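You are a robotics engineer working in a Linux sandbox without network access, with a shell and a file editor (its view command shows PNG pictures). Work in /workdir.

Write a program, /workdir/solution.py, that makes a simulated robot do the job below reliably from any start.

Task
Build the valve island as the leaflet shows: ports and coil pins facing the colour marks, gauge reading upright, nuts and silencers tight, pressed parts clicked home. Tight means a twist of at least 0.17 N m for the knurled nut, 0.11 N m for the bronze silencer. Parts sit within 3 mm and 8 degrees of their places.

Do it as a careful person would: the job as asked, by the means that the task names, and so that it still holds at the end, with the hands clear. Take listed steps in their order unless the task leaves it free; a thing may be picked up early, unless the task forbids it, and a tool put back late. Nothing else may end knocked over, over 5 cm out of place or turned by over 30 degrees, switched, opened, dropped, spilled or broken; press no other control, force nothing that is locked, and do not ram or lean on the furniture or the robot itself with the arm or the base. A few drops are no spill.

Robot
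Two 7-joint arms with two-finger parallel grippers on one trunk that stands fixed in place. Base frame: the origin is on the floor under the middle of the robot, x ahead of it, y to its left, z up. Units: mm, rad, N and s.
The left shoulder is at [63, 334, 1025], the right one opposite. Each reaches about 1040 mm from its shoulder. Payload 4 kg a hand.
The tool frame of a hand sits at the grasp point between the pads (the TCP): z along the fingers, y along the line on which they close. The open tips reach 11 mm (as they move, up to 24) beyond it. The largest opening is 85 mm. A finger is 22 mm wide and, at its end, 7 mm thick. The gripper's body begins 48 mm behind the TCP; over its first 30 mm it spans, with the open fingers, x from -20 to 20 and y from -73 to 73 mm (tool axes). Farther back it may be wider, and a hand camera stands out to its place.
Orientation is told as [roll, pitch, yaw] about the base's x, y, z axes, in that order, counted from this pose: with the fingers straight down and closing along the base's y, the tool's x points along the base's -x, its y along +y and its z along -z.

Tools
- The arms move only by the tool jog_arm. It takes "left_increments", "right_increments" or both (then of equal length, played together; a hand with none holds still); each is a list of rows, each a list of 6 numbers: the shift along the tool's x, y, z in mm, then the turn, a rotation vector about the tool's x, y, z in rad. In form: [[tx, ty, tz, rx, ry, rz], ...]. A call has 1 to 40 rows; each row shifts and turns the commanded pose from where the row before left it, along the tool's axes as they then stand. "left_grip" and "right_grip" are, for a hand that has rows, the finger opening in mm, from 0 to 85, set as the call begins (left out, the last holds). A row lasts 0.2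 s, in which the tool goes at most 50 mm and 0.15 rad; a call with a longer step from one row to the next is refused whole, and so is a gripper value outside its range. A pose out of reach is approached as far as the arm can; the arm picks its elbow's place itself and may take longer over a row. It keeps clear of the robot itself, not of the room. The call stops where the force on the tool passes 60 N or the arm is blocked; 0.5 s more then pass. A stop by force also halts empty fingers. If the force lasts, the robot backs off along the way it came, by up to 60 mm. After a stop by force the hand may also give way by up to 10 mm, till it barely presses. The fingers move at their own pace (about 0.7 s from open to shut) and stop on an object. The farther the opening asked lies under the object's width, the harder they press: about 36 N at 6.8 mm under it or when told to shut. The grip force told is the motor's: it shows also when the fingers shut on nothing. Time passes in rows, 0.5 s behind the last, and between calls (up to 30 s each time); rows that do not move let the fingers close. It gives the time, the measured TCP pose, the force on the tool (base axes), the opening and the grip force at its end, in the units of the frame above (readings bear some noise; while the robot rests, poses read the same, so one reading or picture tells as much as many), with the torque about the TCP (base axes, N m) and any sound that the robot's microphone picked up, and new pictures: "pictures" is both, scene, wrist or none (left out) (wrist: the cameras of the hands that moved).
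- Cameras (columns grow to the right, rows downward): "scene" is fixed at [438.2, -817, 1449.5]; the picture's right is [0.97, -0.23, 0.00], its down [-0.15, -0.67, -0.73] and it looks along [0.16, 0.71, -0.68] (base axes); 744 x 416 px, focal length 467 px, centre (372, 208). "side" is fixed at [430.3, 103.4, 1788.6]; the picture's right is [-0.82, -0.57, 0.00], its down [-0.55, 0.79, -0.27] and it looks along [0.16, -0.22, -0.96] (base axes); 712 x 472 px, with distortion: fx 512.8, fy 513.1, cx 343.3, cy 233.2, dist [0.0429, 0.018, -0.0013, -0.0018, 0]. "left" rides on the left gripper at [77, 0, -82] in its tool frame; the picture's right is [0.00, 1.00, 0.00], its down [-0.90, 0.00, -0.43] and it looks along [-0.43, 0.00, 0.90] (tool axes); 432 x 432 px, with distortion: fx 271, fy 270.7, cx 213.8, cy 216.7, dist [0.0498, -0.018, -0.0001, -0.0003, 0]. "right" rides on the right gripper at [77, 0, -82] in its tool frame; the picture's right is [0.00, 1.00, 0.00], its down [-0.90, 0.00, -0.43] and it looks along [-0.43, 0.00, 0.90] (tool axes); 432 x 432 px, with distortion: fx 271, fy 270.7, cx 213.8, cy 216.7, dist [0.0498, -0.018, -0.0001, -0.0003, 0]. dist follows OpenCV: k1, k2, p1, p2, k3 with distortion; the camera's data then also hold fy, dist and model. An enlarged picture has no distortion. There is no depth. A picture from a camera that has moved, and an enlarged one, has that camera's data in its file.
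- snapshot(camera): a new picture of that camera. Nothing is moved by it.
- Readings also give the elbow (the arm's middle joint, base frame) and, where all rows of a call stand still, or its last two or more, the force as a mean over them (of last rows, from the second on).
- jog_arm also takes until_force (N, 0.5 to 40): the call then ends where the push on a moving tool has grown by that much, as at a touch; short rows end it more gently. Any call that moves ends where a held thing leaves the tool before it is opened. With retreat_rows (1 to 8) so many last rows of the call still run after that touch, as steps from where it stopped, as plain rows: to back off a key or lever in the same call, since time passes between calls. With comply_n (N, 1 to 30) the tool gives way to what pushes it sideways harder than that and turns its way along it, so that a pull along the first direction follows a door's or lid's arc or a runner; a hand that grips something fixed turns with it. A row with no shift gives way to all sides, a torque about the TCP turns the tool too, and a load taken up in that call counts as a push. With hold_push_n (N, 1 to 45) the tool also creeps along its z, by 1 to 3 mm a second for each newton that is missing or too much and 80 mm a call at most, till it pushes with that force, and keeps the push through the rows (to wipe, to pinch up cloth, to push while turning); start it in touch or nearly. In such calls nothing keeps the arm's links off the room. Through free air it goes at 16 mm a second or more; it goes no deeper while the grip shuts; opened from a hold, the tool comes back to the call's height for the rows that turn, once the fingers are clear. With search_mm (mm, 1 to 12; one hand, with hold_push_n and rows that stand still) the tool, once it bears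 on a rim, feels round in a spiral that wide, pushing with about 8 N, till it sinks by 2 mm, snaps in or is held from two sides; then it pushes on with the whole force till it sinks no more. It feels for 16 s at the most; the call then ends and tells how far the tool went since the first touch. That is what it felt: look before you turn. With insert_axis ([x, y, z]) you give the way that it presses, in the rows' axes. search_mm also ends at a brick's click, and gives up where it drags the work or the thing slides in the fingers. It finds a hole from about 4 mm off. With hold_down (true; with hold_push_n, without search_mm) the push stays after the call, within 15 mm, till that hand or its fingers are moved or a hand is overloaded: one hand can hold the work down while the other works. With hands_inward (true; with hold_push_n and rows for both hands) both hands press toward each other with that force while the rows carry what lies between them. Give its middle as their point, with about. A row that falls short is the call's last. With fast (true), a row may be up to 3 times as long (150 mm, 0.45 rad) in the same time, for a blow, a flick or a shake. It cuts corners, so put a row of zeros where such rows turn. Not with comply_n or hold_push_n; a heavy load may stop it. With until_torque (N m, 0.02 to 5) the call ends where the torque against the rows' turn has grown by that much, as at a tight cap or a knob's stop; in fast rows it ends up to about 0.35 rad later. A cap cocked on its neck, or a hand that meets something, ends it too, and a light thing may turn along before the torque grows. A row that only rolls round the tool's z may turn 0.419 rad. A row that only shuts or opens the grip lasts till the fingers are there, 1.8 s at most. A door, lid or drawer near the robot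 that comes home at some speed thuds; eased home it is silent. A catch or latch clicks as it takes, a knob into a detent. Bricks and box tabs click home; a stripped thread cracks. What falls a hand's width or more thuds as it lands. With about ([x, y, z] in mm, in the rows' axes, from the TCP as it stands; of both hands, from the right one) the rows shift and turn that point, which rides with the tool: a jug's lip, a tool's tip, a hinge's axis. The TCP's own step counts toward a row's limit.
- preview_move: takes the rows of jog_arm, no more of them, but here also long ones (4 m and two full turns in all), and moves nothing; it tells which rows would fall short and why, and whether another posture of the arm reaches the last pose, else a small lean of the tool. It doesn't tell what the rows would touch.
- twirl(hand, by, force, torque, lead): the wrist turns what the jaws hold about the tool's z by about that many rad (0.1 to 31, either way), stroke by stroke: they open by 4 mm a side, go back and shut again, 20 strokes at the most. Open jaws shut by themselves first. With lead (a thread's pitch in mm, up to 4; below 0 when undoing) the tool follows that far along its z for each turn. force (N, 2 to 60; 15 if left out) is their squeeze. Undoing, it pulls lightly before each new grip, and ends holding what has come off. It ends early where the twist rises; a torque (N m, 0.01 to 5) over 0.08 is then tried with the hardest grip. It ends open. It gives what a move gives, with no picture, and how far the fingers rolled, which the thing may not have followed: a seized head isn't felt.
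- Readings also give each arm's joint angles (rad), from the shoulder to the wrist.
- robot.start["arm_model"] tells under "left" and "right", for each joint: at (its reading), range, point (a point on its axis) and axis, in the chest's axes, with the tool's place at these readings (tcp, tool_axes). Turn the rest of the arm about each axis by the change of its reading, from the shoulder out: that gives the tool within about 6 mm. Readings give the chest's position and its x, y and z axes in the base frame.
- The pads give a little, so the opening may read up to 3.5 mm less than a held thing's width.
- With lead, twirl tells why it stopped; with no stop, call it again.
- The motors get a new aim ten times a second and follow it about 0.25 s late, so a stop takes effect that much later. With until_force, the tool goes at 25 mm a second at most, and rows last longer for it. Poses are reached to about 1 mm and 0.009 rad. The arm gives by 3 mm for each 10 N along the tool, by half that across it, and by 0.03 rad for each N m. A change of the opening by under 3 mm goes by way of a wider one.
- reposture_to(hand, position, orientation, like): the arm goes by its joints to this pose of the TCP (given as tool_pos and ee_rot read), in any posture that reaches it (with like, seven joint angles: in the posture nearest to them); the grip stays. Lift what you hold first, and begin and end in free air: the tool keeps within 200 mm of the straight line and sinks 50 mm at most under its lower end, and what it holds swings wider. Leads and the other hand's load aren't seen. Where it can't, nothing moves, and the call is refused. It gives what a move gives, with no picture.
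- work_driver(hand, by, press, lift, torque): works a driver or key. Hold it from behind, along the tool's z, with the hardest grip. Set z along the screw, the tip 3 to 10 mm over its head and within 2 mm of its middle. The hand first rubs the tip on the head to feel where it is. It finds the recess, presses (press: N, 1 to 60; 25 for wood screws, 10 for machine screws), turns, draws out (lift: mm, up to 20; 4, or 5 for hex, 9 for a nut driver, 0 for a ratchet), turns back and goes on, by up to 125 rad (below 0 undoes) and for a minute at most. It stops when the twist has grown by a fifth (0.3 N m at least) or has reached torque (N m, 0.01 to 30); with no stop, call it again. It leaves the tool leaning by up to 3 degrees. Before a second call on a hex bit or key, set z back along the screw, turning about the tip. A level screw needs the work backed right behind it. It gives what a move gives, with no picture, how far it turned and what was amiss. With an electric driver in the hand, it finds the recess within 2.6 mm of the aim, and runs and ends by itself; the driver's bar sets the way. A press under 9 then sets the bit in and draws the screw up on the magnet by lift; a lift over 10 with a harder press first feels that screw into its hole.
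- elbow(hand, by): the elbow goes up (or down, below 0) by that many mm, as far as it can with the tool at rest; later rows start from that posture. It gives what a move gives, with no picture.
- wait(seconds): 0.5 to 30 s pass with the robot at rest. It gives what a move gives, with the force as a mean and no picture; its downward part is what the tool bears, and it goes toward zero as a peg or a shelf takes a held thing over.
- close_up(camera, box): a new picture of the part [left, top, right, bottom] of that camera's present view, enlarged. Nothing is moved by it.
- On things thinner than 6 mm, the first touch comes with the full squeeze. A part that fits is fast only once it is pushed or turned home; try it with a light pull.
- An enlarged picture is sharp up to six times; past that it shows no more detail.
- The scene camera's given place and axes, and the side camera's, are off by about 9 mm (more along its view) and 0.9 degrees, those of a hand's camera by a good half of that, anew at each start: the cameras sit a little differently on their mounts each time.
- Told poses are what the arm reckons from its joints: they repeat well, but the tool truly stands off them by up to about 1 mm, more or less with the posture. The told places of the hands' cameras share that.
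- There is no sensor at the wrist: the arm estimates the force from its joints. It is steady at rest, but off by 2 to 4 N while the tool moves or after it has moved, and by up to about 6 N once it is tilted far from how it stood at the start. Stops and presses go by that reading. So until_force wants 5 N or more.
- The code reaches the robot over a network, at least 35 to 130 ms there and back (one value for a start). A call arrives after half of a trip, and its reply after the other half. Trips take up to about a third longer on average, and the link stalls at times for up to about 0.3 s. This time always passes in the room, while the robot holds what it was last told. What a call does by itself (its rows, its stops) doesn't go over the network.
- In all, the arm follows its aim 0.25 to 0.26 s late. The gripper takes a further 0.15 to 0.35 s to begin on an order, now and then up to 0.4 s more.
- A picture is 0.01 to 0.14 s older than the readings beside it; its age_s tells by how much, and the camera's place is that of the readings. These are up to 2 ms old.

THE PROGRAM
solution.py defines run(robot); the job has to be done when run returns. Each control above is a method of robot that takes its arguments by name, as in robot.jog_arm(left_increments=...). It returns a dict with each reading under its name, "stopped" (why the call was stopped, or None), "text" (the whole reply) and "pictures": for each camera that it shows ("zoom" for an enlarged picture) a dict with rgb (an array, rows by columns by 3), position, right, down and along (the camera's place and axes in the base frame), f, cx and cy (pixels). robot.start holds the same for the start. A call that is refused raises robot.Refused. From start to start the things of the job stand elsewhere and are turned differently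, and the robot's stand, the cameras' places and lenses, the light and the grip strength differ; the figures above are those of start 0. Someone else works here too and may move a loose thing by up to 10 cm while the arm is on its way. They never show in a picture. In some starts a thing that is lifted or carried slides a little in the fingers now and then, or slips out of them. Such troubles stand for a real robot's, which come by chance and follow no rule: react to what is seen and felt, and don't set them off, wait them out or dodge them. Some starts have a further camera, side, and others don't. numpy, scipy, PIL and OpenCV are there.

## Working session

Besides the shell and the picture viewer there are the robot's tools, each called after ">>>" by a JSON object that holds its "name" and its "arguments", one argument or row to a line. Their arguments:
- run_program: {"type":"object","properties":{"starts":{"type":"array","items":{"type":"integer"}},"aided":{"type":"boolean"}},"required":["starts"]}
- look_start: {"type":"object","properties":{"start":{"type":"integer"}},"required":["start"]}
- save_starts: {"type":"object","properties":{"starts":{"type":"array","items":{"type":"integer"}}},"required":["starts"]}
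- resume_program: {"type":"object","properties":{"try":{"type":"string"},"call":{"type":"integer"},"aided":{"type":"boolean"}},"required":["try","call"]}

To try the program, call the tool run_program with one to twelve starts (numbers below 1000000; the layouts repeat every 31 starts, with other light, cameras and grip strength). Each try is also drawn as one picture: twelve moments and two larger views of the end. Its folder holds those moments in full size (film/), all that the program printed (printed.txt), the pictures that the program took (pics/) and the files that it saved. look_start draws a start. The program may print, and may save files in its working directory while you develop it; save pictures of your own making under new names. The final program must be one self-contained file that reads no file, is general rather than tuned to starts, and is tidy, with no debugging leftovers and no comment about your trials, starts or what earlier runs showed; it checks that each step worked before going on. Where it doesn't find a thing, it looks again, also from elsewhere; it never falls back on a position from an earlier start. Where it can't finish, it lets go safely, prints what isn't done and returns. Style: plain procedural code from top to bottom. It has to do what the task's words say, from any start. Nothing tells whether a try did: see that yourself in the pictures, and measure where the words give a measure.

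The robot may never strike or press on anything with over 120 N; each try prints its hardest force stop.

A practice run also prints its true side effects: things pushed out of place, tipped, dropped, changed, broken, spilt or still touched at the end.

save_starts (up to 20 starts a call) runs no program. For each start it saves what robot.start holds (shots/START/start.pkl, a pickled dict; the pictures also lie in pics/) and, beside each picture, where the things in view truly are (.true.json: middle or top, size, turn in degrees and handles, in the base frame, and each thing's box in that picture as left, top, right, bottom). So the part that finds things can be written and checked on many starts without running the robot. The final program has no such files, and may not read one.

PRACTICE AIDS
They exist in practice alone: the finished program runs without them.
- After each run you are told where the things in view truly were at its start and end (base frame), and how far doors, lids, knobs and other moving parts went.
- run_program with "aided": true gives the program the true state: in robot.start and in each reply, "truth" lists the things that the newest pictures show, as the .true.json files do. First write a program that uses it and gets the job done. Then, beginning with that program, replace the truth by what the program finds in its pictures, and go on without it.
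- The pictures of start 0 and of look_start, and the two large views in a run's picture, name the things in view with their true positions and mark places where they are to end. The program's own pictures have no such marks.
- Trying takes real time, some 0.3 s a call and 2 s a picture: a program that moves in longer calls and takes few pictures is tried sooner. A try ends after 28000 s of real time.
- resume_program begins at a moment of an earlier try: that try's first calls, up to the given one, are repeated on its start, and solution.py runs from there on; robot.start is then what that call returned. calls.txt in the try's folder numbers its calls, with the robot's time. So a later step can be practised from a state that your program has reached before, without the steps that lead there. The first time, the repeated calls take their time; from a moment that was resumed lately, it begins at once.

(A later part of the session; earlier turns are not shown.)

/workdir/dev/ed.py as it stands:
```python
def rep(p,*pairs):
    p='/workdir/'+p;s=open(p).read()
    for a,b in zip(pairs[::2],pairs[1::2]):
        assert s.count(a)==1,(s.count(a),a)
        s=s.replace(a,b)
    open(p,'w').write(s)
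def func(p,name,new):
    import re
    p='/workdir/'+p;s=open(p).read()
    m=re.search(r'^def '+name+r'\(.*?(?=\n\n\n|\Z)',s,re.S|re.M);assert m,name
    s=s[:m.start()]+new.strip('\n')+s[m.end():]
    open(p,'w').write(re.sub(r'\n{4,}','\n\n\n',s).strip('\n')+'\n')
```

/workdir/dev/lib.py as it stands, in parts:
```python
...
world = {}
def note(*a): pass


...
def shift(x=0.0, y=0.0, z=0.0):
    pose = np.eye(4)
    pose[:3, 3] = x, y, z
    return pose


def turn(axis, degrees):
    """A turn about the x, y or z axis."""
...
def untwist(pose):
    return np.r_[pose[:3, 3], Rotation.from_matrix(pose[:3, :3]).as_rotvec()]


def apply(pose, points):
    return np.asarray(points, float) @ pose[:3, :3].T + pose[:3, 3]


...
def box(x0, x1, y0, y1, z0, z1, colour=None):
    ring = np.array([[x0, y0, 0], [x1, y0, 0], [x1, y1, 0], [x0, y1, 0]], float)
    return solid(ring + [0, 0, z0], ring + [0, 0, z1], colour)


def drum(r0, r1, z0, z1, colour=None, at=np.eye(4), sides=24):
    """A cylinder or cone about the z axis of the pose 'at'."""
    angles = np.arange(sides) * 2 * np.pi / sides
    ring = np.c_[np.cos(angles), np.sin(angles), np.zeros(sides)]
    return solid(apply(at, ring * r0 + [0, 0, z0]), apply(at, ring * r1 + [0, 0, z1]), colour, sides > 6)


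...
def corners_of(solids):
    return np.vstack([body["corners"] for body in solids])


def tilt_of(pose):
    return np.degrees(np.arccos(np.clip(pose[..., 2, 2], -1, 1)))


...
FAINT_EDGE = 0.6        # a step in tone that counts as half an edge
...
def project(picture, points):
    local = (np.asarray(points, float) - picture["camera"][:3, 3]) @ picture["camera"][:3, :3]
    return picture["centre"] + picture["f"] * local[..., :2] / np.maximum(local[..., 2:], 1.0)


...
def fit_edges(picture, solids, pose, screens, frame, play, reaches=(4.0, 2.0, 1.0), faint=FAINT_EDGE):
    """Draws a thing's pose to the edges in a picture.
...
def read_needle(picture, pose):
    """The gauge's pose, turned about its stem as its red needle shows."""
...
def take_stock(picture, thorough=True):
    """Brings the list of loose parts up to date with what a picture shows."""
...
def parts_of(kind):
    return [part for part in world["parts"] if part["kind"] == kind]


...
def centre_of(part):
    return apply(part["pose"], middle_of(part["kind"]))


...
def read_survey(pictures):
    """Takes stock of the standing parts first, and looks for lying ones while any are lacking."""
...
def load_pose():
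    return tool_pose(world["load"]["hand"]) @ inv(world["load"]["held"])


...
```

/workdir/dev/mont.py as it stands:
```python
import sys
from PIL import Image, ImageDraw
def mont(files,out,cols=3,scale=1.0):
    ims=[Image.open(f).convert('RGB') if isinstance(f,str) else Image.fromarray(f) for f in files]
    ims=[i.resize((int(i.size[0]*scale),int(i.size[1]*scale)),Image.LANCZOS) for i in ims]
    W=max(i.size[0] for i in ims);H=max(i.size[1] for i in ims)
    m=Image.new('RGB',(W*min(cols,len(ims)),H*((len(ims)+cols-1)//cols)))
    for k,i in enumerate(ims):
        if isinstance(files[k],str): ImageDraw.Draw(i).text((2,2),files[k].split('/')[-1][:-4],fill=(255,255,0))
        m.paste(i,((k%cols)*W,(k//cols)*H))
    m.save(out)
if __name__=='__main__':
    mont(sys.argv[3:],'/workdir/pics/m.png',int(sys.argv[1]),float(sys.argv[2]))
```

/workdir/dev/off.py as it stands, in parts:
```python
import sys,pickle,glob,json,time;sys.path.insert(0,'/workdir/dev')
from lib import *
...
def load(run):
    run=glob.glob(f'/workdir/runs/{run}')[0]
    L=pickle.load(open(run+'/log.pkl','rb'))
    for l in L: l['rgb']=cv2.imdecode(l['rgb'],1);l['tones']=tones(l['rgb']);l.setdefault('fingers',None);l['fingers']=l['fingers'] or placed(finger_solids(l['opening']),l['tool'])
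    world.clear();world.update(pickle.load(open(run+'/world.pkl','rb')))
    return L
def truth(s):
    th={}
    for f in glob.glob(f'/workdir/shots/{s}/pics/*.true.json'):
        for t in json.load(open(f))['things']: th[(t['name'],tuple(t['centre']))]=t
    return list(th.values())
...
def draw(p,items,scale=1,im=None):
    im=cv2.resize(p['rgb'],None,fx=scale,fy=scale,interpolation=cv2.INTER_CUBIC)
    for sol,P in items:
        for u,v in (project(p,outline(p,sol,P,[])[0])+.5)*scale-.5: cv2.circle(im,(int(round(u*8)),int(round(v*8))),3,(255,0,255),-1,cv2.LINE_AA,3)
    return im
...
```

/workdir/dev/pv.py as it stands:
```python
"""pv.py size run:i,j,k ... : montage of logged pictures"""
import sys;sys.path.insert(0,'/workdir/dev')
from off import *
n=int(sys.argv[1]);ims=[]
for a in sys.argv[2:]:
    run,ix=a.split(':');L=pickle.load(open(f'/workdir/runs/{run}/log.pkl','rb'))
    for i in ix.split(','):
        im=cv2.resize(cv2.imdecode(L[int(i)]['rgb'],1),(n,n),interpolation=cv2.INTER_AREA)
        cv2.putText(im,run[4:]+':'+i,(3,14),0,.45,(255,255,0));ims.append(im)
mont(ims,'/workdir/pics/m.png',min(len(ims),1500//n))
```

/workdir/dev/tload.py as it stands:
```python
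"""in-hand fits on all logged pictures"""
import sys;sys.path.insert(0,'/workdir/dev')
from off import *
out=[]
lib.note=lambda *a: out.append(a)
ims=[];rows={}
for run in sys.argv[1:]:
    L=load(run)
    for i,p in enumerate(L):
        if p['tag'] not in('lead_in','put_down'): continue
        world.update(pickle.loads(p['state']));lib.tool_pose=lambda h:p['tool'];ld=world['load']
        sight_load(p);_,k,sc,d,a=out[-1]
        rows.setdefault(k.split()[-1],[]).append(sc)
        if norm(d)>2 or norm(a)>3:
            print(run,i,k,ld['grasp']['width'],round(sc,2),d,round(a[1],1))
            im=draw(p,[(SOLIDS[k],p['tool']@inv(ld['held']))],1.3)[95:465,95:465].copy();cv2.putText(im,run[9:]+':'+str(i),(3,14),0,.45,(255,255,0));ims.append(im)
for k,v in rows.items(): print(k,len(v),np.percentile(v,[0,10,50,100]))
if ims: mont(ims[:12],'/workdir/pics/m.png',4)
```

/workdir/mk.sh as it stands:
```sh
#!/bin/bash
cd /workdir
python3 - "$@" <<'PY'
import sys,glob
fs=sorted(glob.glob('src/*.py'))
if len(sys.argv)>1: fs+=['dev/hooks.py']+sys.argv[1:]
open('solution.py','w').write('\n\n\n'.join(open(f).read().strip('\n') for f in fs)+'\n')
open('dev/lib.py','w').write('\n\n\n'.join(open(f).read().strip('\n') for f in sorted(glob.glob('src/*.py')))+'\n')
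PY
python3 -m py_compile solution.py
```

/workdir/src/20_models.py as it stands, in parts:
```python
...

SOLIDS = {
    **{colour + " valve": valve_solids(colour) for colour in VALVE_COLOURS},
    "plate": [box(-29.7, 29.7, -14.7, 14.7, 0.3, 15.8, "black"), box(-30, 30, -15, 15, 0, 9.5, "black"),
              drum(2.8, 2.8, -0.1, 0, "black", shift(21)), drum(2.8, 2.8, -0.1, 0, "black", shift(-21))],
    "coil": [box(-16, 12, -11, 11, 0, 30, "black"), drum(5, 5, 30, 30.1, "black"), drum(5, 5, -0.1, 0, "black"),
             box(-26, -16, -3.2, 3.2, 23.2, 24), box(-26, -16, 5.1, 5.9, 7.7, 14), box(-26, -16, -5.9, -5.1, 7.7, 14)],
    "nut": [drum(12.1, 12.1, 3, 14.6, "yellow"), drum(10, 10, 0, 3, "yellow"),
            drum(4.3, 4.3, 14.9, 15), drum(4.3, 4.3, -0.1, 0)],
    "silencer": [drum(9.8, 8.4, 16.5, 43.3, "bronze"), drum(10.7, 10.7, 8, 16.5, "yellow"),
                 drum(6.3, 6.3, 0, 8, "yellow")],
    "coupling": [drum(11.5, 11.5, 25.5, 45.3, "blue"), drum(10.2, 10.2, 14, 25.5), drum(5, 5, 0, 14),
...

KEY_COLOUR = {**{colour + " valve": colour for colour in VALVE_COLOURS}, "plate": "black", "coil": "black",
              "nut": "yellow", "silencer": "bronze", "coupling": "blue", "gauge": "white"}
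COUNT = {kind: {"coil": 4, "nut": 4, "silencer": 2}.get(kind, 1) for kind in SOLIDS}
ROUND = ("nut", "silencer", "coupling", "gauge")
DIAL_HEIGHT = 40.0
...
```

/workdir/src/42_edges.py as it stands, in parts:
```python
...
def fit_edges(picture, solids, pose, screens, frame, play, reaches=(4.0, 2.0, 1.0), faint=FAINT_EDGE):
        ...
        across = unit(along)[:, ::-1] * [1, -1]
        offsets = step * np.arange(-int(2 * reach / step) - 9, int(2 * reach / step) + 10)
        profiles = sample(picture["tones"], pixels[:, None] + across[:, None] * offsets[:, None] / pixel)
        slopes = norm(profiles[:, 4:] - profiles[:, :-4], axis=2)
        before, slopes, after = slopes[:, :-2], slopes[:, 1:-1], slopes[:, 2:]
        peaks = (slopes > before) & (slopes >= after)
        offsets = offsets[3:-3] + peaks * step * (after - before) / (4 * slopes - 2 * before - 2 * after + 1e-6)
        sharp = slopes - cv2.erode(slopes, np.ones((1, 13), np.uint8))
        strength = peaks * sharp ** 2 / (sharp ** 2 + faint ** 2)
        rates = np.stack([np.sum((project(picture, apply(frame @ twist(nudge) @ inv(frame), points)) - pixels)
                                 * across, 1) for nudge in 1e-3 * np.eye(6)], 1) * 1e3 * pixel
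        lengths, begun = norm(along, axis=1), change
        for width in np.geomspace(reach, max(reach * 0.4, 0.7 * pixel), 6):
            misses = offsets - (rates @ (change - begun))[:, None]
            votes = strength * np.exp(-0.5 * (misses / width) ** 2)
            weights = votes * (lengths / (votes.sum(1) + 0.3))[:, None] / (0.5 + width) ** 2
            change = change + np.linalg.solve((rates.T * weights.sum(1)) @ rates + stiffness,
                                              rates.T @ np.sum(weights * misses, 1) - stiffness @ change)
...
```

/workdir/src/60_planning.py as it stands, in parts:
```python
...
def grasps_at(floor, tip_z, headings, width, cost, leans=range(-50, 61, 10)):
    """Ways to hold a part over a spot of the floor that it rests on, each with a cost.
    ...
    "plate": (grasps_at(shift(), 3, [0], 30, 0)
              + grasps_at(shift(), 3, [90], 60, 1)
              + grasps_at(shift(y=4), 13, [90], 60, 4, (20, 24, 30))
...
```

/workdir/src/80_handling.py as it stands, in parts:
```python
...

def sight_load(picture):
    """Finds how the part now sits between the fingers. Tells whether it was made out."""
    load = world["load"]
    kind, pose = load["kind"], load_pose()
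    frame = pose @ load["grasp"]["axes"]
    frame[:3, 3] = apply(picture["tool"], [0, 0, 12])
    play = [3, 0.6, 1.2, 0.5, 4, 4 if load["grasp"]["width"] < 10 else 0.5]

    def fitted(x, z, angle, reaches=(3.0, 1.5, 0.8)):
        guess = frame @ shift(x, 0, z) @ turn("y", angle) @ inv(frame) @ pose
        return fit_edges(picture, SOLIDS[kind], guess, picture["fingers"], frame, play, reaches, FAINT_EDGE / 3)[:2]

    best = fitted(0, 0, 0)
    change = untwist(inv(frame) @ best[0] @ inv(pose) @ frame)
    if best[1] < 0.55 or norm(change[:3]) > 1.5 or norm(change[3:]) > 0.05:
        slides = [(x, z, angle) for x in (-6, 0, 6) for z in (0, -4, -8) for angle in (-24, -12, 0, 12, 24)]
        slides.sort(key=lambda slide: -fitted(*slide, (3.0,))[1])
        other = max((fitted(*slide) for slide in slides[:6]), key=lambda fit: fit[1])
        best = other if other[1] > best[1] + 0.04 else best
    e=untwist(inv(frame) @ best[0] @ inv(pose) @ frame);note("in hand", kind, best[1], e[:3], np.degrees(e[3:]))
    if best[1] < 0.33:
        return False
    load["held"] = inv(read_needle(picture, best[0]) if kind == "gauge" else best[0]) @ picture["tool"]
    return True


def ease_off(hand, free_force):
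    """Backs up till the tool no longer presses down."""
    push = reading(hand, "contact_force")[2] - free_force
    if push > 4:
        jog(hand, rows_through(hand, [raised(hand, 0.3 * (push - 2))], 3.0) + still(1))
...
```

```bash
cd /workdir && cat > dev/vload.py <<'E'
"""vload.py run:i ... : held part with the unslid model, enlarged"""
import sys;sys.path.insert(0,'/workdir/dev')
from off import *
ims=[]
for a in sys.argv[1:]:
    run,i=a.split(':');L=load('01[2-9]_start'+run if '_' not in run else run) if run in('1',) or '_' in run else load('013_start'+run);p=L[int(i)]
    world.update(pickle.loads(p['state']));lib.tool_pose=lambda h:p['tool'];ld=world['load'];kind=ld['kind']
    pose=load_pose();frame=pose@ld['grasp']['axes'];frame[:3,3]=apply(p['tool'],[0,0,12])
    P=fit_edges(p,SOLIDS[kind],pose,p['fingers'],frame,[3,.6,.3,.3,.3,.5],(3.,1.5,.8),FAINT_EDGE/3)[0]
    px=project(p,apply(P,corners_of(SOLIDS[kind])));c=(px.min(0)+px.max(0))/2;h=int((px.max(0)-px.min(0)).max()/2+8)
    s=480/(2*h);q=dict(p,rgb=np.clip((p['rgb']/255.)**0.6*255,0,255).astype(np.uint8))
    im=draw(q,[(SOLIDS[kind],P)],s);x,y=np.clip((c*s-240).astype(int),0,None)
    im=cv2.resize(im[y:y+480,x:x+480],(480,480));cv2.putText(im,a,(3,14),0,.5,(255,255,0));ims.append(im)
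mont(ims,'/workdir/pics/m.png',3)
E
python3 dev/vload.py 9:63 5:85 3:59 3:39 2:39 1:89
```

```text
(no output)
```

View /workdir/pics/m.png

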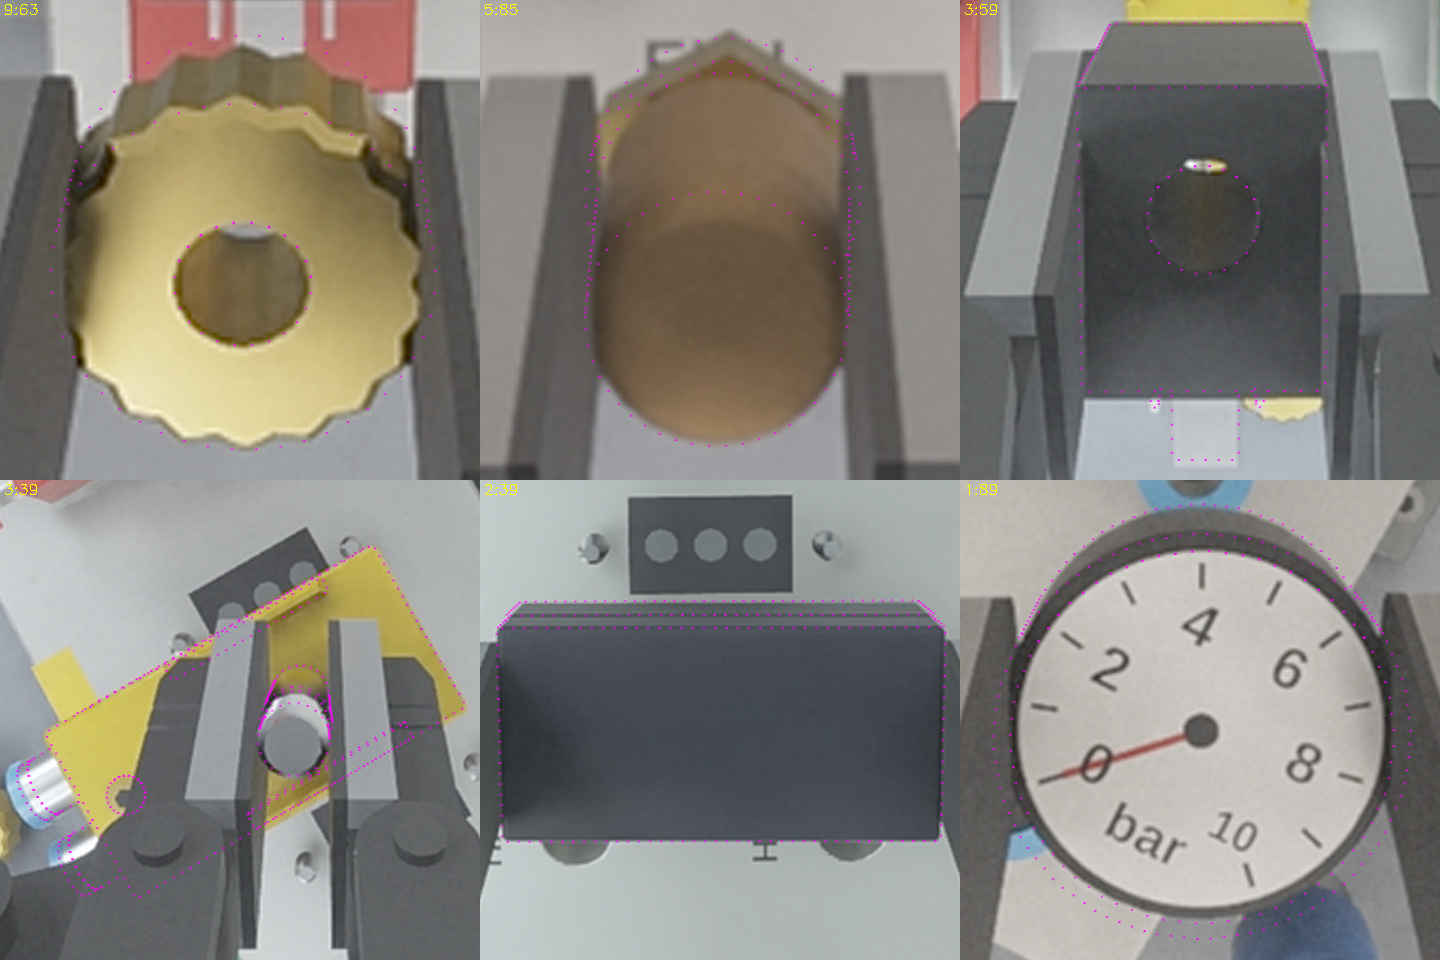

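```bash
cd /workdir && cat > /tmp/p.py <<'E'
import sys;sys.path.insert(0,'/workdir/dev')
from off import *
from scipy.optimize import minimize
D={}
for run in ['013_start9','013_start15','013_start2','013_start3','013_start5','012_start9','013_start8','012_start1']:
    L=load(run)
    for i,p in enumerate(L):
        if p['tag'] not in('lead_in','put_down'): continue
        world.update(pickle.loads(p['state']));lib.tool_pose=lambda h:p['tool'];ld=world['load'];kind=ld['kind']
        if 'axes' not in ld['grasp'] or (run[9:],i) in(('8',47),('8',48),('8',51),('8',96),('8',99),('8',103),('1',89)): continue
        pose=load_pose();frame=pose@ld['grasp']['axes'];frame[:3,3]=apply(p['tool'],[0,0,12])
        D.setdefault(kind,[]).append((p,pose,frame))
def sc(kind,sol): return np.mean([fit_edges(p,sol,pose,p['fingers'],fr,[2,.6,.2,.3,.2,.5],(2.,.8),.2)[1] for p,pose,fr in D[kind][:12]])
M={'nut':(lambda v:[drum(v[0],v[0],v[1],v[2],'y'),drum(10,10,0,v[1]),drum(v[3],v[3],v[4]-.1,v[4])],[11.6,3,14.6,4.3,15]),
 'silencer':(lambda v:[drum(v[0],v[1],v[4],v[2],'b'),drum(v[3],v[3],v[5],v[4]),drum(6.3,6.3,0,8)],[9.6,8,43,10.5,16.5,8]),
 'coil':(lambda v:[box(v[0],v[1],-v[2],v[2],0,v[3]),drum(v[4],v[4],v[3],v[3]+.1),box(v[5],-16,-3.2,3.2,23.2,24),box(v[5],-16,5.1,5.9,7.7,14),box(v[5],-16,-5.9,-5.1,7.7,14)],[-16,12,11,30,5,-26]),
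 'coupling':(lambda v:[drum(v[0],v[0],v[1],v[2]),drum(10.2,10.2,14,v[1]),drum(5,5,0,14),drum(v[3],v[3],v[2],v[4]),drum(v[5],v[5],v[4],v[4]+.1)],[11.5,25.5,45.3,9,52,5.4]),
 'gauge':(lambda v:[drum(v[0],v[0],v[1],v[2]),drum(v[3],v[3],v[2],v[2]+.1)],[19.7,22,40,18.1])}
for k,(f,v) in M.items():
    v=np.array(v,float);b=sc(k,f(v));print(k,len(D[k]),'now',round(sc(k,SOLIDS[k]),3),end=' ')
    for st in (.4,.2,.1):
        for i in range(len(v)):
            for s in (st,-st):
                while True:
                    w=v.copy();w[i]+=s;c=sc(k,f(w))
                    if c>b+.002: v,b=w,c
                    else: break
    print(v,round(b,3))
E
time python3 /tmp/p.py
```

```text
nut 27 now 0.73 [12.   5.  13.8  4.3 15.4] 0.804
silencer 7 now 0.61 [ 9.4  8.6 42.2 10.1 17.3  7.6] 0.702
coil 34 now 0.703 [-16.5  12.2  10.7  29.4   5.3 -26. ] 0.844
coupling 3 now 0.747 [11.5 25.7 45.7  9.  51.6  5.4] 0.789
gauge 3 now 0.816 [19.6 22.4 40.5 18.2] 0.847
real	0m39.151s
user	0m38.186s
sys	0m1.080s
```

```bash
cd /workdir && python3 - <<'E'
import sys;sys.path.insert(0,'/workdir/dev')
from off import *
seen=set()
for t in truth(4):
    if t['name'] not in seen: seen.add(t['name']);print(t['name'],t.get('size'),t['foot_top_z'])
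E
python3 dev/vload.py 5:81 8:82 3:91 15:64 8:51 1:73
```

```text
solenoid coil [22.0, 38.0, 30.0] [740.0, 770.0]
red valve [30.0, 68.0, 70.0] [740.0, 810.0]
knurled nut [25.0, 25.0, 15.0] [740.0, 755.0]
yellow valve [30.0, 68.0, 70.0] [740.0, 810.0]
green valve [30.0, 68.0, 70.0] [740.0, 810.0]
blue valve [30.0, 68.0, 70.0] [740.0, 810.0]
blanking plate [30.0, 60.0, 16.0] [740.0, 756.0]
bronze silencer [20.0, 23.0, 44.0] [740.0, 784.0]
air coupling [23.0, 23.0, 52.0] [740.0, 792.0]
```

View /workdir/pics/m.png

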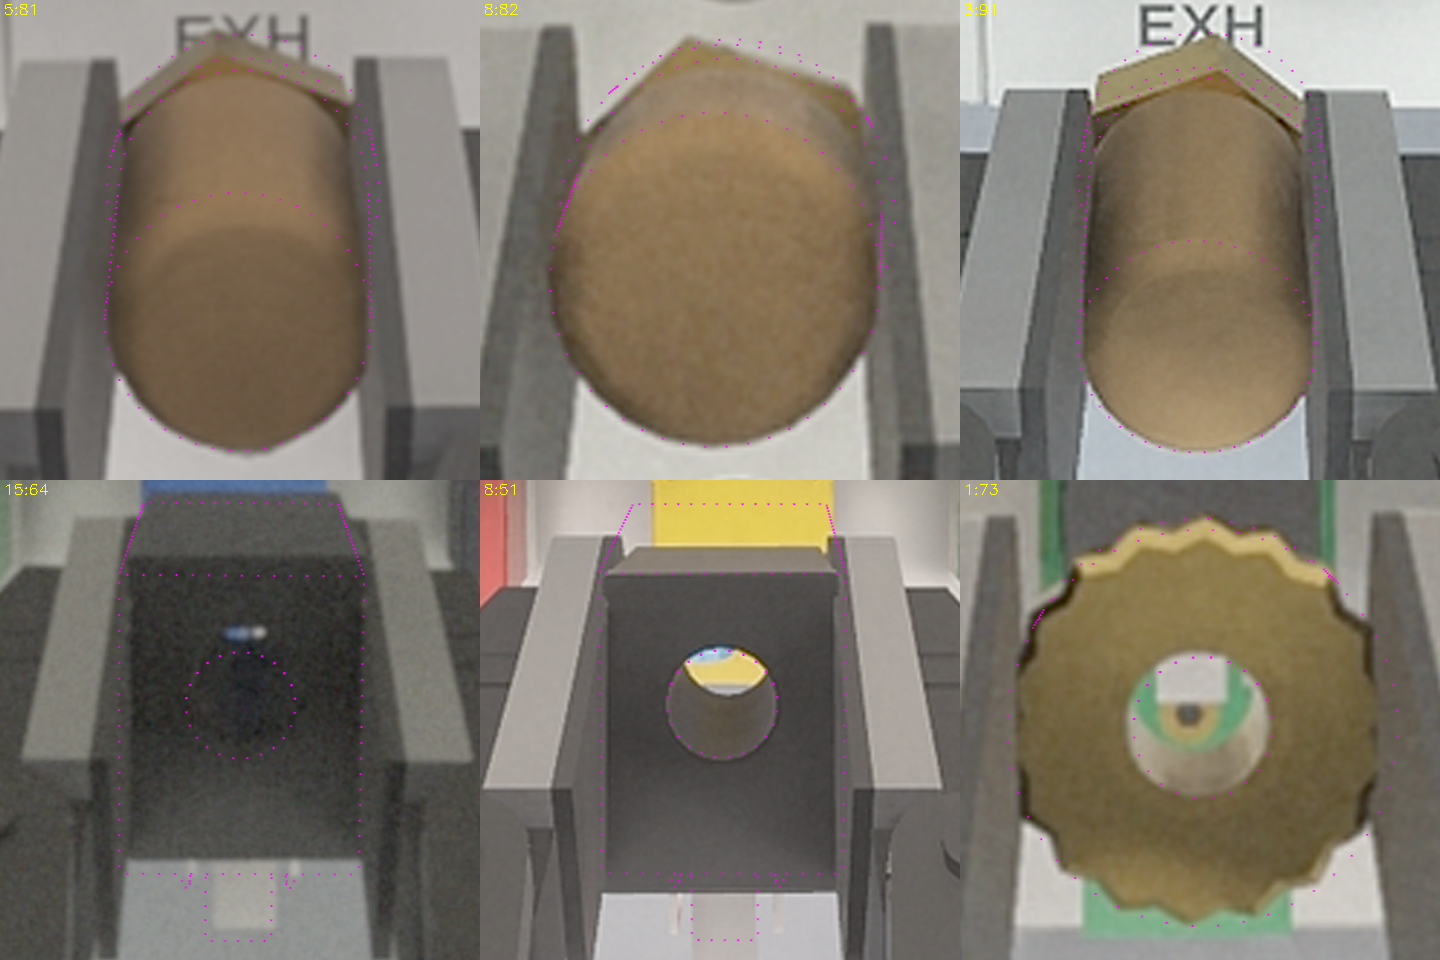

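```bash
cd /workdir && cat > /tmp/e.py <<'E'
import sys;sys.path.insert(0,'/workdir/dev')
from ed import *
rep('src/20_models.py','''SOLIDS = {
''','''def silencer_solids(collar):
    cone = drum(9.5, 8.5, 17, 42.4, "bronze")
    cone["edges"][cone["edges"][:, 2] > 42, -1] = True       # its top is rounded off
    return [cone, collar, drum(6.3, 6.3, 0, 8, "yellow")]


SOLIDS = {
''','''    "coil": [box(-16, 12, -11, 11, 0, 30, "black"), drum(5, 5, 30, 30.1, "black"), drum(5, 5, -0.1, 0, "black"),
''','''    "coil": [box(-16, 12, -10.8, 10.8, 0, 30, "black"), drum(5, 5, 30, 30.1, "black"), drum(5, 5, -0.1, 0, "black"),
''','''drum(12.1, 12.1, 3, 14.6, "yellow"), drum(10''','''drum(11.9, 11.9, 3, 14.2, "yellow"), drum(10''',
'''    "silencer": [drum(9.8, 8.4, 16.5, 43.3, "bronze"), drum(10.7, 10.7, 8, 16.5, "yellow"),
                 drum(6.3, 6.3, 0, 8, "yellow")],''','''    "silencer": silencer_solids(drum(10.6, 10.6, 8, 17, "yellow")),''',
'''}


KEY_COLOUR''','''}
# From close by it shows how a silencer's hexagon is turned.
CLOSE_SHAPES = {"silencer": [silencer_solids(drum(11.5, 11.5, 8, 17, "yellow", turn("z", spin), 6))
                             for spin in range(0, 60, 10)]}
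KEY_COLOUR''')
func('src/80_handling.py','sight_load','''
def sight_load(picture):
    """Finds how the part now sits between the fingers. Tells whether it was made out."""
    load = world["load"]
    kind, pose = load["kind"], load_pose()
    frame = pose @ load["grasp"]["axes"]
    frame[:3, 3] = apply(picture["tool"], [0, 0, 12])
    play = [3, 0.6, 1.2, 0.5, 4, 4 if load["grasp"]["width"] < 10 else 0.5]

    def fitted(solids, x, z, angle, reaches=(3.0, 1.5, 0.8)):
        guess = frame @ shift(x, 0, z) @ turn("y", angle) @ inv(frame) @ pose
        seen, edges, _ = fit_edges(picture, solids, guess, picture["fingers"], frame, play, reaches, FAINT_EDGE / 3)
        slide = untwist(inv(frame) @ seen @ inv(pose) @ frame)
        doubt = norm(slide * [0.016, 0, 0.008, 0, 0.4, 0])
        return {"pose": seen, "edges": edges, "doubt": doubt, "merit": edges - doubt}

    shapes = CLOSE_SHAPES.get(kind, [SOLIDS[kind]])
    fits = [fitted(solids, 0, 0, 0, reaches) for solids in shapes for reaches in ((3.0, 1.5, 0.8), (1.0, 0.8))]
    best = max(fits, key=lambda fit: fit["merit"])
    if best["edges"] < 0.7 or best["doubt"] > 0.03:
        slides = [(solids, x, z, angle) for solids in shapes
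                  for x in (-6, 0, 6) for z in (0, -5, -10) for angle in (-24, -12, 0, 12, 24)]
        slides.sort(key=lambda slide: -fitted(*slide, (3.0,))["merit"])
        best = max([best] + [fitted(*slide) for slide in slides[:10]], key=lambda fit: fit["merit"])
    note("in hand", kind, best["edges"], *np.split(untwist(inv(frame) @ best["pose"] @ inv(pose) @ frame) * [1, 1, 1, 57, 57, 57], 2))
    if best["edges"] < 0.33:
        return False
    load["held"] = inv(read_needle(picture, best["pose"]) if kind == "gauge" else best["pose"]) @ picture["tool"]
    return True
''')
E
python3 /tmp/e.py && ./mk.sh dev/none.py && sed -i 's/norm(d)>2 or norm(a)>3/norm(d)>2.2 or norm(a)>3/' dev/tload.py && time python3 dev/tload.py 013_start9 013_start15 013_start2 013_start3 013_start5 013_start8 012_start1
```

```text
013_start15 39 plate 60 0.74 [-1.1  -0.76 -1.95] 1.8
013_start15 40 plate 60 0.95 [ -4.36   0.01 -10.86] 9.2
013_start15 57 coil 22 0.67 [-0.1  -0.26 -4.84] 0.2
013_start15 64 coil 22 0.61 [-0.28 -0.21 -5.56] 0.6
013_start3 43 green valve 9 0.74 [1.64 0.04 1.59] 0.9
013_start8 47 coil 22 0.72 [  1.99   0.14 -11.25] -26.1
013_start8 48 coil 22.0 0.81 [-6.57  0.09 -6.43] 4.1
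013_start8 51 coil 22 0.76 [-1.41 -0.01  0.54] 9.7
valve 28 [0.55 0.58 0.64 0.9 ]
plate 13 [0.74 0.77 0.85 0.95]
coil 33 [0.61 0.71 0.77 0.86]
nut 27 [0.69 0.75 0.79 0.84]
silencer 10 [0.65 0.74 0.81 0.91]
gauge 4 [0.7  0.74 0.84 0.86]
coupling 3 [0.73 0.73 0.74 0.84]
real	0m56.612s
user	0m56.045s
sys	0m0.680s
```

View /workdir/pics/m.png

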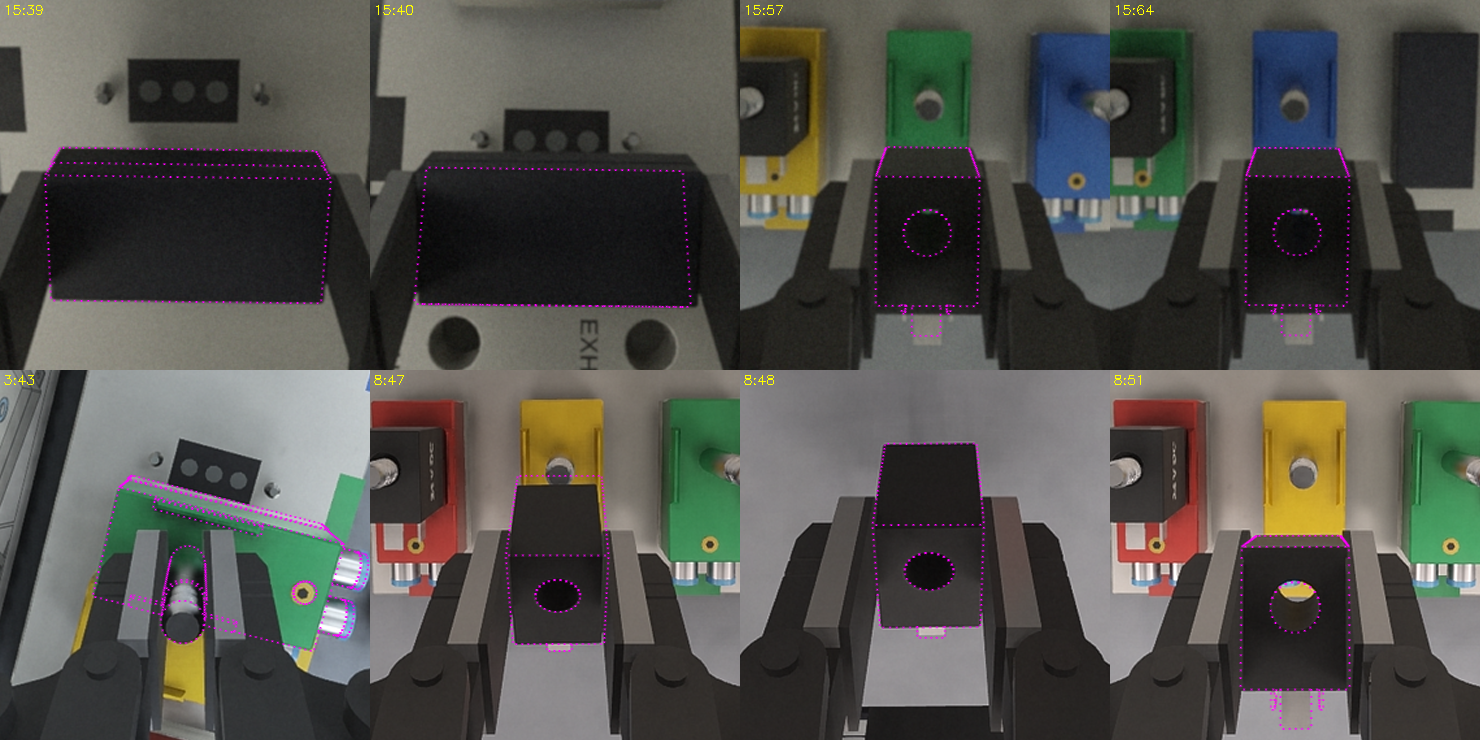

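```bash
cd /workdir && cat > /tmp/e.py <<'E'
import sys;sys.path.insert(0,'/workdir/dev')
from ed import *
rep('src/42_edges.py','''        strength = peaks * sharp ** 2 / (sharp ** 2 + faint ** 2)
''','''        grain = np.median(sharp[peaks]) if peaks.any() else 0
        strength = peaks * sharp ** 2 / (sharp ** 2 + np.clip(5 * grain, faint, FAINT_EDGE) ** 2)
''')
E
python3 /tmp/e.py && ./mk.sh dev/none.py && time python3 dev/tload.py 013_start9 013_start15 013_start2 013_start3 013_start5 013_start8 012_start1
```

```text
013_start9 40 plate 60.0 0.8 [-0.77  0.   -5.43] 7.8
013_start15 39 plate 60 0.61 [-1.02 -0.81 -1.8 ] 1.9
013_start15 40 plate 60 0.92 [ -4.37   0.   -10.86] 9.2
013_start15 42 plate 59.9 0.87 [-1.11 -0.19 -4.02] 0.2
013_start2 23 red valve 30 0.52 [-2.31  0.09 -1.47] -0.5
013_start3 43 green valve 9 0.65 [1.6  0.02 1.54] 0.8
013_start5 27 yellow valve 30 0.46 [0.65 0.15 2.11] 1.0
013_start8 47 coil 22 0.68 [  2.07   0.14 -11.07] -26.3
013_start8 48 coil 22.0 0.77 [-6.9   0.12 -6.56] 3.5
013_start8 51 coil 22 0.67 [-1.41 -0.01  0.54] 9.7
012_start1 89 gauge 40.0 0.85 [ 0.92  0.67 -5.24] 0.9
valve 28 [0.46 0.48 0.55 0.87]
plate 13 [0.61 0.76 0.82 0.92]
coil 33 [0.59 0.63 0.68 0.8 ]
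nut 27 [0.64 0.73 0.76 0.82]
silencer 10 [0.61 0.68 0.76 0.84]
gauge 4 [0.82 0.82 0.83 0.85]
coupling 3 [0.59 0.61 0.67 0.78]
real	0m52.208s
user	0m51.809s
sys	0m0.568s
```

```bash
cd /workdir && cat > /tmp/e.py <<'E'
import sys;sys.path.insert(0,'/workdir/dev')
from ed import *
rep('src/60_planning.py','grasps_at(shift(), 3, [90], 60, 1)','grasps_at(shift(), 3, [90], 60, 3.5)')
E
python3 /tmp/e.py && ./mk.sh dev/none.py && cat dev/tsurv.py dev/tplan.py && grep "in hand" runs/013_start2/log.txt | head -3; python3 dev/pv.py 480 013_start3:19,20,24
```

```text
import sys;sys.path.insert(0,'dev')
from off import *
D=pickle.load(open('dev/surv.pkl','rb'))
lib.DBG=len(sys.argv)==2
for s in map(int,sys.argv[1:]):
    L,w=D[s];world.clear();world.update(w);world['parts']=[];t=time.time()
    S=[l for l in L if l['tag']=='survey']
    for i,l in enumerate(S):
        if lib.DBG: print('pic',i)
        take_stock(l,False)
    for l in S:
        if any(sum(p['score']>SURE_SCORE for p in parts_of(k))<COUNT[k] for k in SOLIDS): take_stock(l)
    print('start',s,round(time.time()-t),'s',len(world['parts']));T=[tpose(t) for t in truth(s)];o=[]
    for p in world['parts']:
        c=[(norm(P[:2,3]-apply(p['pose'],[0,0,26 if p['kind']=='coupling' else 22])[:2]),k,P) for k,P in T if k==p['kind']]
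        d,k,P=min(c,key=lambda a:a[0]) if c else (0,0,np.eye(4))
        if d>2.5 or p['score']<.4 or p['level']>741 or tilt_of(p['pose'])>1: o.append(f"{p['kind']} {p['score']:.2f} e{p['dbg'][0]:.2f} t{tilt_of(p['pose']):.0f} d{d:.1f}"+('' if p['kind'] in ROUND else f" a{np.degrees(untwist(inv(P)@p['pose'])[5]):.0f}"))
    print(' | '.join(o))
    mont([draw(l,[(SOLIDS[p['kind']],p['pose']) for p in world['parts']]) for l in S],f'pics/s{s}.png',4)
import sys;sys.path.insert(0,'dev')
from off import *
D=pickle.load(open('dev/surv.pkl','rb'))
ST=[(c+' valve',0,y,0) for c,y in zip(VALVE_COLOURS,STATIONS)]+[('plate',0,-108,0)]+[('coil',8,y,28) for y in STATIONS[:4]]+[('nut',8,y,58) for y in STATIONS[:4]]+[('silencer',*p,-7.7) for p in EXHAUST_PORTS]+[('gauge',*GAUGE_PORT,-12),('coupling',*AIR_PORT,-12)]
def hl(T): h=heading_of(T);return f"{h:.0f}/{np.degrees(np.arcsin((turn('z',-h)@T)[0,2])):.0f}"
for s in map(int,sys.argv[1:]):
    L,w=D[s];world.clear();world.update(w);world['parts']=[]
    S=[l for l in L if l['tag']=='survey']
    for l in S: take_stock(l,False)
    for l in S:
        if any(len(parts_of(k))<COUNT[k] for k in SOLIDS): take_stock(l)
    t=time.time();o=[]
    for k,x,y,z in ST:
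        goal=world['bench']@shift(x,y,z)
        c=[(plan_legs(p,goal),p) for p in parts_of(k) if not p['fitted']]
        c=[(l[0],p) for l,p in c if l]
        if not c: o.append(k+' NONE');continue
        l,p=min(c,key=lambda a:a[0]['cost'])
        o.append(f"{k[:6]} {l['hand'][0]} c{l['cost']:.1f} w{l['grasp']['width']:.0f}+{l['opening']-l['grasp']['width']:.0f}/{l['release']-l['grasp']['width']:.0f} {hl(l['from'])}>{hl(l['to'])} h{route(l['hand'],l['from'],l['to'],30)[0][2,3]:.0f}"+('' if l['last'] else ' STAGE'))
        p.update(pose=goal,fitted=True)
    print(s,round(time.time()-t),'s',' | '.join(o))
>> in hand red valve 0.53 [-2.25  0.08 -1.34] [ 0.01 -0.46  0.16]
>> in hand yellow valve 0.54 [ 0.15 -0.02  1.21] [-0.45  0.24  0.68]
>> in hand green valve 0.57 [0.58 0.1  0.63] [-0.27  1.01  0.21]
```

View /workdir/pics/m.png

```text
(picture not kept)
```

```bash
cd /workdir && cat > dev/tsurv2.py <<'E'
"""survey of logged full runs, offline"""
import sys;sys.path.insert(0,'/workdir/dev')
from off import *
for run in sys.argv[1:]:
    L=load(run);world['parts']=[];t=time.time()
    S=[l for l in L if l['tag']=='survey_views'][:8]
    read_survey(S)
    print(run,round(time.time()-t),'s',len(world['parts']),[k for k in SOLIDS if len(parts_of(k))!=COUNT[k]],' | '.join(f"{p['kind']} {p['score']:.2f} t{tilt_of(p['pose']):.0f} l{p['level']:.0f} {apply(inv(world['bench']),centre_of(p))[:2].round()}" for p in world['parts'] if p['score']<.4 or p['level']>741 or tilt_of(p['pose'])>1))
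    mont([draw(l,[(SOLIDS[p['kind']],p['pose']) for p in world['parts']]) for l in S],'/workdir/pics/s.png',4)
E
python3 dev/tsurv2.py 013_start2 013_start5 013_start8 013_start9 013_start15 012_start1 013_start3
```

```text
013_start2 13 s 17 [] yellow valve 0.38 t0 l740 [  1. 395.] | coupling 0.35 t0 l740 [-184. -504.]
013_start5 9 s 17 [] yellow valve 0.34 t0 l740 [-180.  400.] | coupling 0.37 t0 l740 [-102. -268.]
013_start8 20 s 17 [] silencer 0.40 t0 l740 [ 129. -447.] | silencer 0.38 t29 l744 [  22. -263.] | coupling 0.32 t90 l740 [-120. -173.]
013_start9 13 s 17 [] yellow valve 0.37 t0 l740 [ 55. 261.]
013_start15 12 s 17 [] yellow valve 0.40 t0 l740 [150. 259.] | nut 0.40 t0 l740 [-170. -275.] | nut 0.38 t0 l740 [ 183. -455.] | silencer 0.39 t0 l740 [  48. -271.] | coupling 0.31 t33 l740 [  88. -187.]
012_start1 8 s 17 [] yellow valve 0.40 t0 l740 [ 70. 265.]
013_start3 31 s 17 [] 
```

```bash
cd /workdir && python3 - <<'E'
import sys;sys.path.insert(0,'/workdir/dev')
from off import *
L=load('013_start3');keep=[p for p in pickle.loads(L[21]['state'])['parts'] if p['kind']!='gauge']
lib.DBG=1
for i in (19,20,24):
    world['parts']=[dict(p) for p in keep];take_stock(L[i],False)
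    for p in parts_of('gauge'): print(i,p['score'],p['dbg'],p['level'],apply(inv(world['bench']),p['pose'][:3,3]))
E
```

```text
   seed white (195, 36) ('gauge', 0.42, array([0.55, 0.76]), np.float64(1.0), 0)
   seed bronze (143, 192) ('silencer', 0.48, array([0.57, 0.84]), np.float64(1.0), 0)
19 0.42064347242917377 (0.55080890259817, 0.7636831402778625) 740.0 [ -15.07 -406.36  -35.93]
   seed white (185, 279) ('gauge', 0.63, array([0.78, 0.81]), np.float64(1.0), 0)
   seed bronze (139, 408) 0.0
   seed black (36, 192) ('coil', 0.11, array([0.26, 0.44]), np.float64(0.62), 0)
   seed black (12, 192) ('coil', 0.12, array([0.27, 0.43]), np.float64(0.62), 0)
   seed black (151, 408) ('plate', 0.17, array([0.25, 0.68]), np.float64(0.8), 0)
   seed black (257, 410) ('plate', 0.17, array([0.26, 0.67]), np.float64(0.76), 0)
   seed black (238, 410) ('plate', 0.17, array([0.27, 0.63]), np.float64(0.78), 0)
   seed black (175, 410) ('plate', 0.17, array([0.25, 0.67]), np.float64(0.81), 0)
   seed black (221, 414) ('plate', 0.17, array([0.25, 0.68]), np.float64(0.77), 0)
   seed black (192, 415) ('plate', 0.17, array([0.25, 0.67]), np.float64(0.81), 0)
   seed black (138, 419) ('plate', 0.16, array([0.24, 0.66]), np.float64(0.81), 0)
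   seed black (272, 419) ('plate', 0.1, array([0.18, 0.57]), np.float64(0.72), 0)
   seed black (132, 265) 0.0
   seed black (12, 75) ('coil', 0.1, array([0.21, 0.46]), np.float64(0.68), 0)
   seed black (190, 208) 0.0
   seed black (132, 209) 0.0
   seed black (13, 58) ('coil', 0.09, array([0.21, 0.46]), np.float64(0.67), 0)
20 0.6281296303587296 (0.7769979678624251, 0.8084057569503784) 749.6197151682298 [ -17.69 -406.9   -26.31]
   seed white (262, 326) ('gauge', 0.52, array([0.64, 0.82]), np.float64(1.0), 0)
   seed black (37, 232) ('coil', 0.21, array([0.43, 0.5 ]), np.float64(0.66), 0)
   seed black (75, 232) ('coil', 0.21, array([0.38, 0.55]), np.float64(0.64), 0)
   seed black (55, 232) ('coil', 0.2, array([0.36, 0.56]), np.float64(0.63), 0)
   seed black (12, 232) ('coil', 0.21, array([0.43, 0.49]), np.float64(0.66), 0)
   seed black (97, 232) ('coil', 0.21, array([0.38, 0.54]), np.float64(0.65), 0)
   seed black (14, 102) ('plate', 0.16, array([0.29, 0.55]), np.float64(0.75), 0)
   seed black (188, 393) ('plate', 0.2, array([0.29, 0.7 ]), np.float64(0.9), 0)
   seed black (258, 410) ('plate', 0.17, array([0.26, 0.64]), np.float64(0.81), 0)
   seed black (151, 409) ('plate', 0.2, array([0.29, 0.7 ]), np.float64(0.9), 0)
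   seed black (236, 410) ('plate', 0.17, array([0.25, 0.68]), np.float64(0.81), 0)
   seed black (200, 306) 0.0
   seed black (27, 113) ('plate', 0.17, array([0.3 , 0.55]), np.float64(0.82), 0)
   seed black (219, 414) ('plate', 0.17, array([0.26, 0.64]), np.float64(0.81), 0)
   seed black (137, 419) ('plate', 0.14, array([0.22, 0.61]), np.float64(0.85), 0)
   seed black (177, 406) ('plate', 0.2, array([0.29, 0.7 ]), np.float64(0.9), 0)
   seed black (200, 250) 0.0
   seed black (273, 419) ('plate', 0.12, array([0.21, 0.59]), np.float64(0.78), 0)
   seed black (202, 419) ('coil', 0.19, array([0.29, 0.65]), np.float64(0.97), 0)
   seed black (114, 235) ('coil', 0.2, array([0.37, 0.53]), np.float64(0.66), 0)
   seed black (165, 419) ('plate', 0.21, array([0.3, 0.7]), np.float64(0.9), 0)
   seed black (51, 101) ('plate', 0.17, array([0.3 , 0.55]), np.float64(0.78), 0)
   seed black (62, 114) ('plate', 0.16, array([0.3 , 0.54]), np.float64(0.82), 0)
   seed black (44, 117) ('plate', 0.17, array([0.3 , 0.55]), np.float64(0.82), 0)
   seed black (33, 97) ('plate', 0.17, array([0.3 , 0.55]), np.float64(0.82), 0)
   seed black (205, 223) 0.0
   seed black (231, 223) 0.0
   seed black (258, 250) 0.0
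   seed black (26, 266) ('coil', 0.13, array([0.29, 0.44]), np.float64(0.86), 0)
24 0.5227847983094749 (0.639921825155054, 0.8169510364532471) 751.124756508166 [ -16.64 -405.59  -24.8 ]
```

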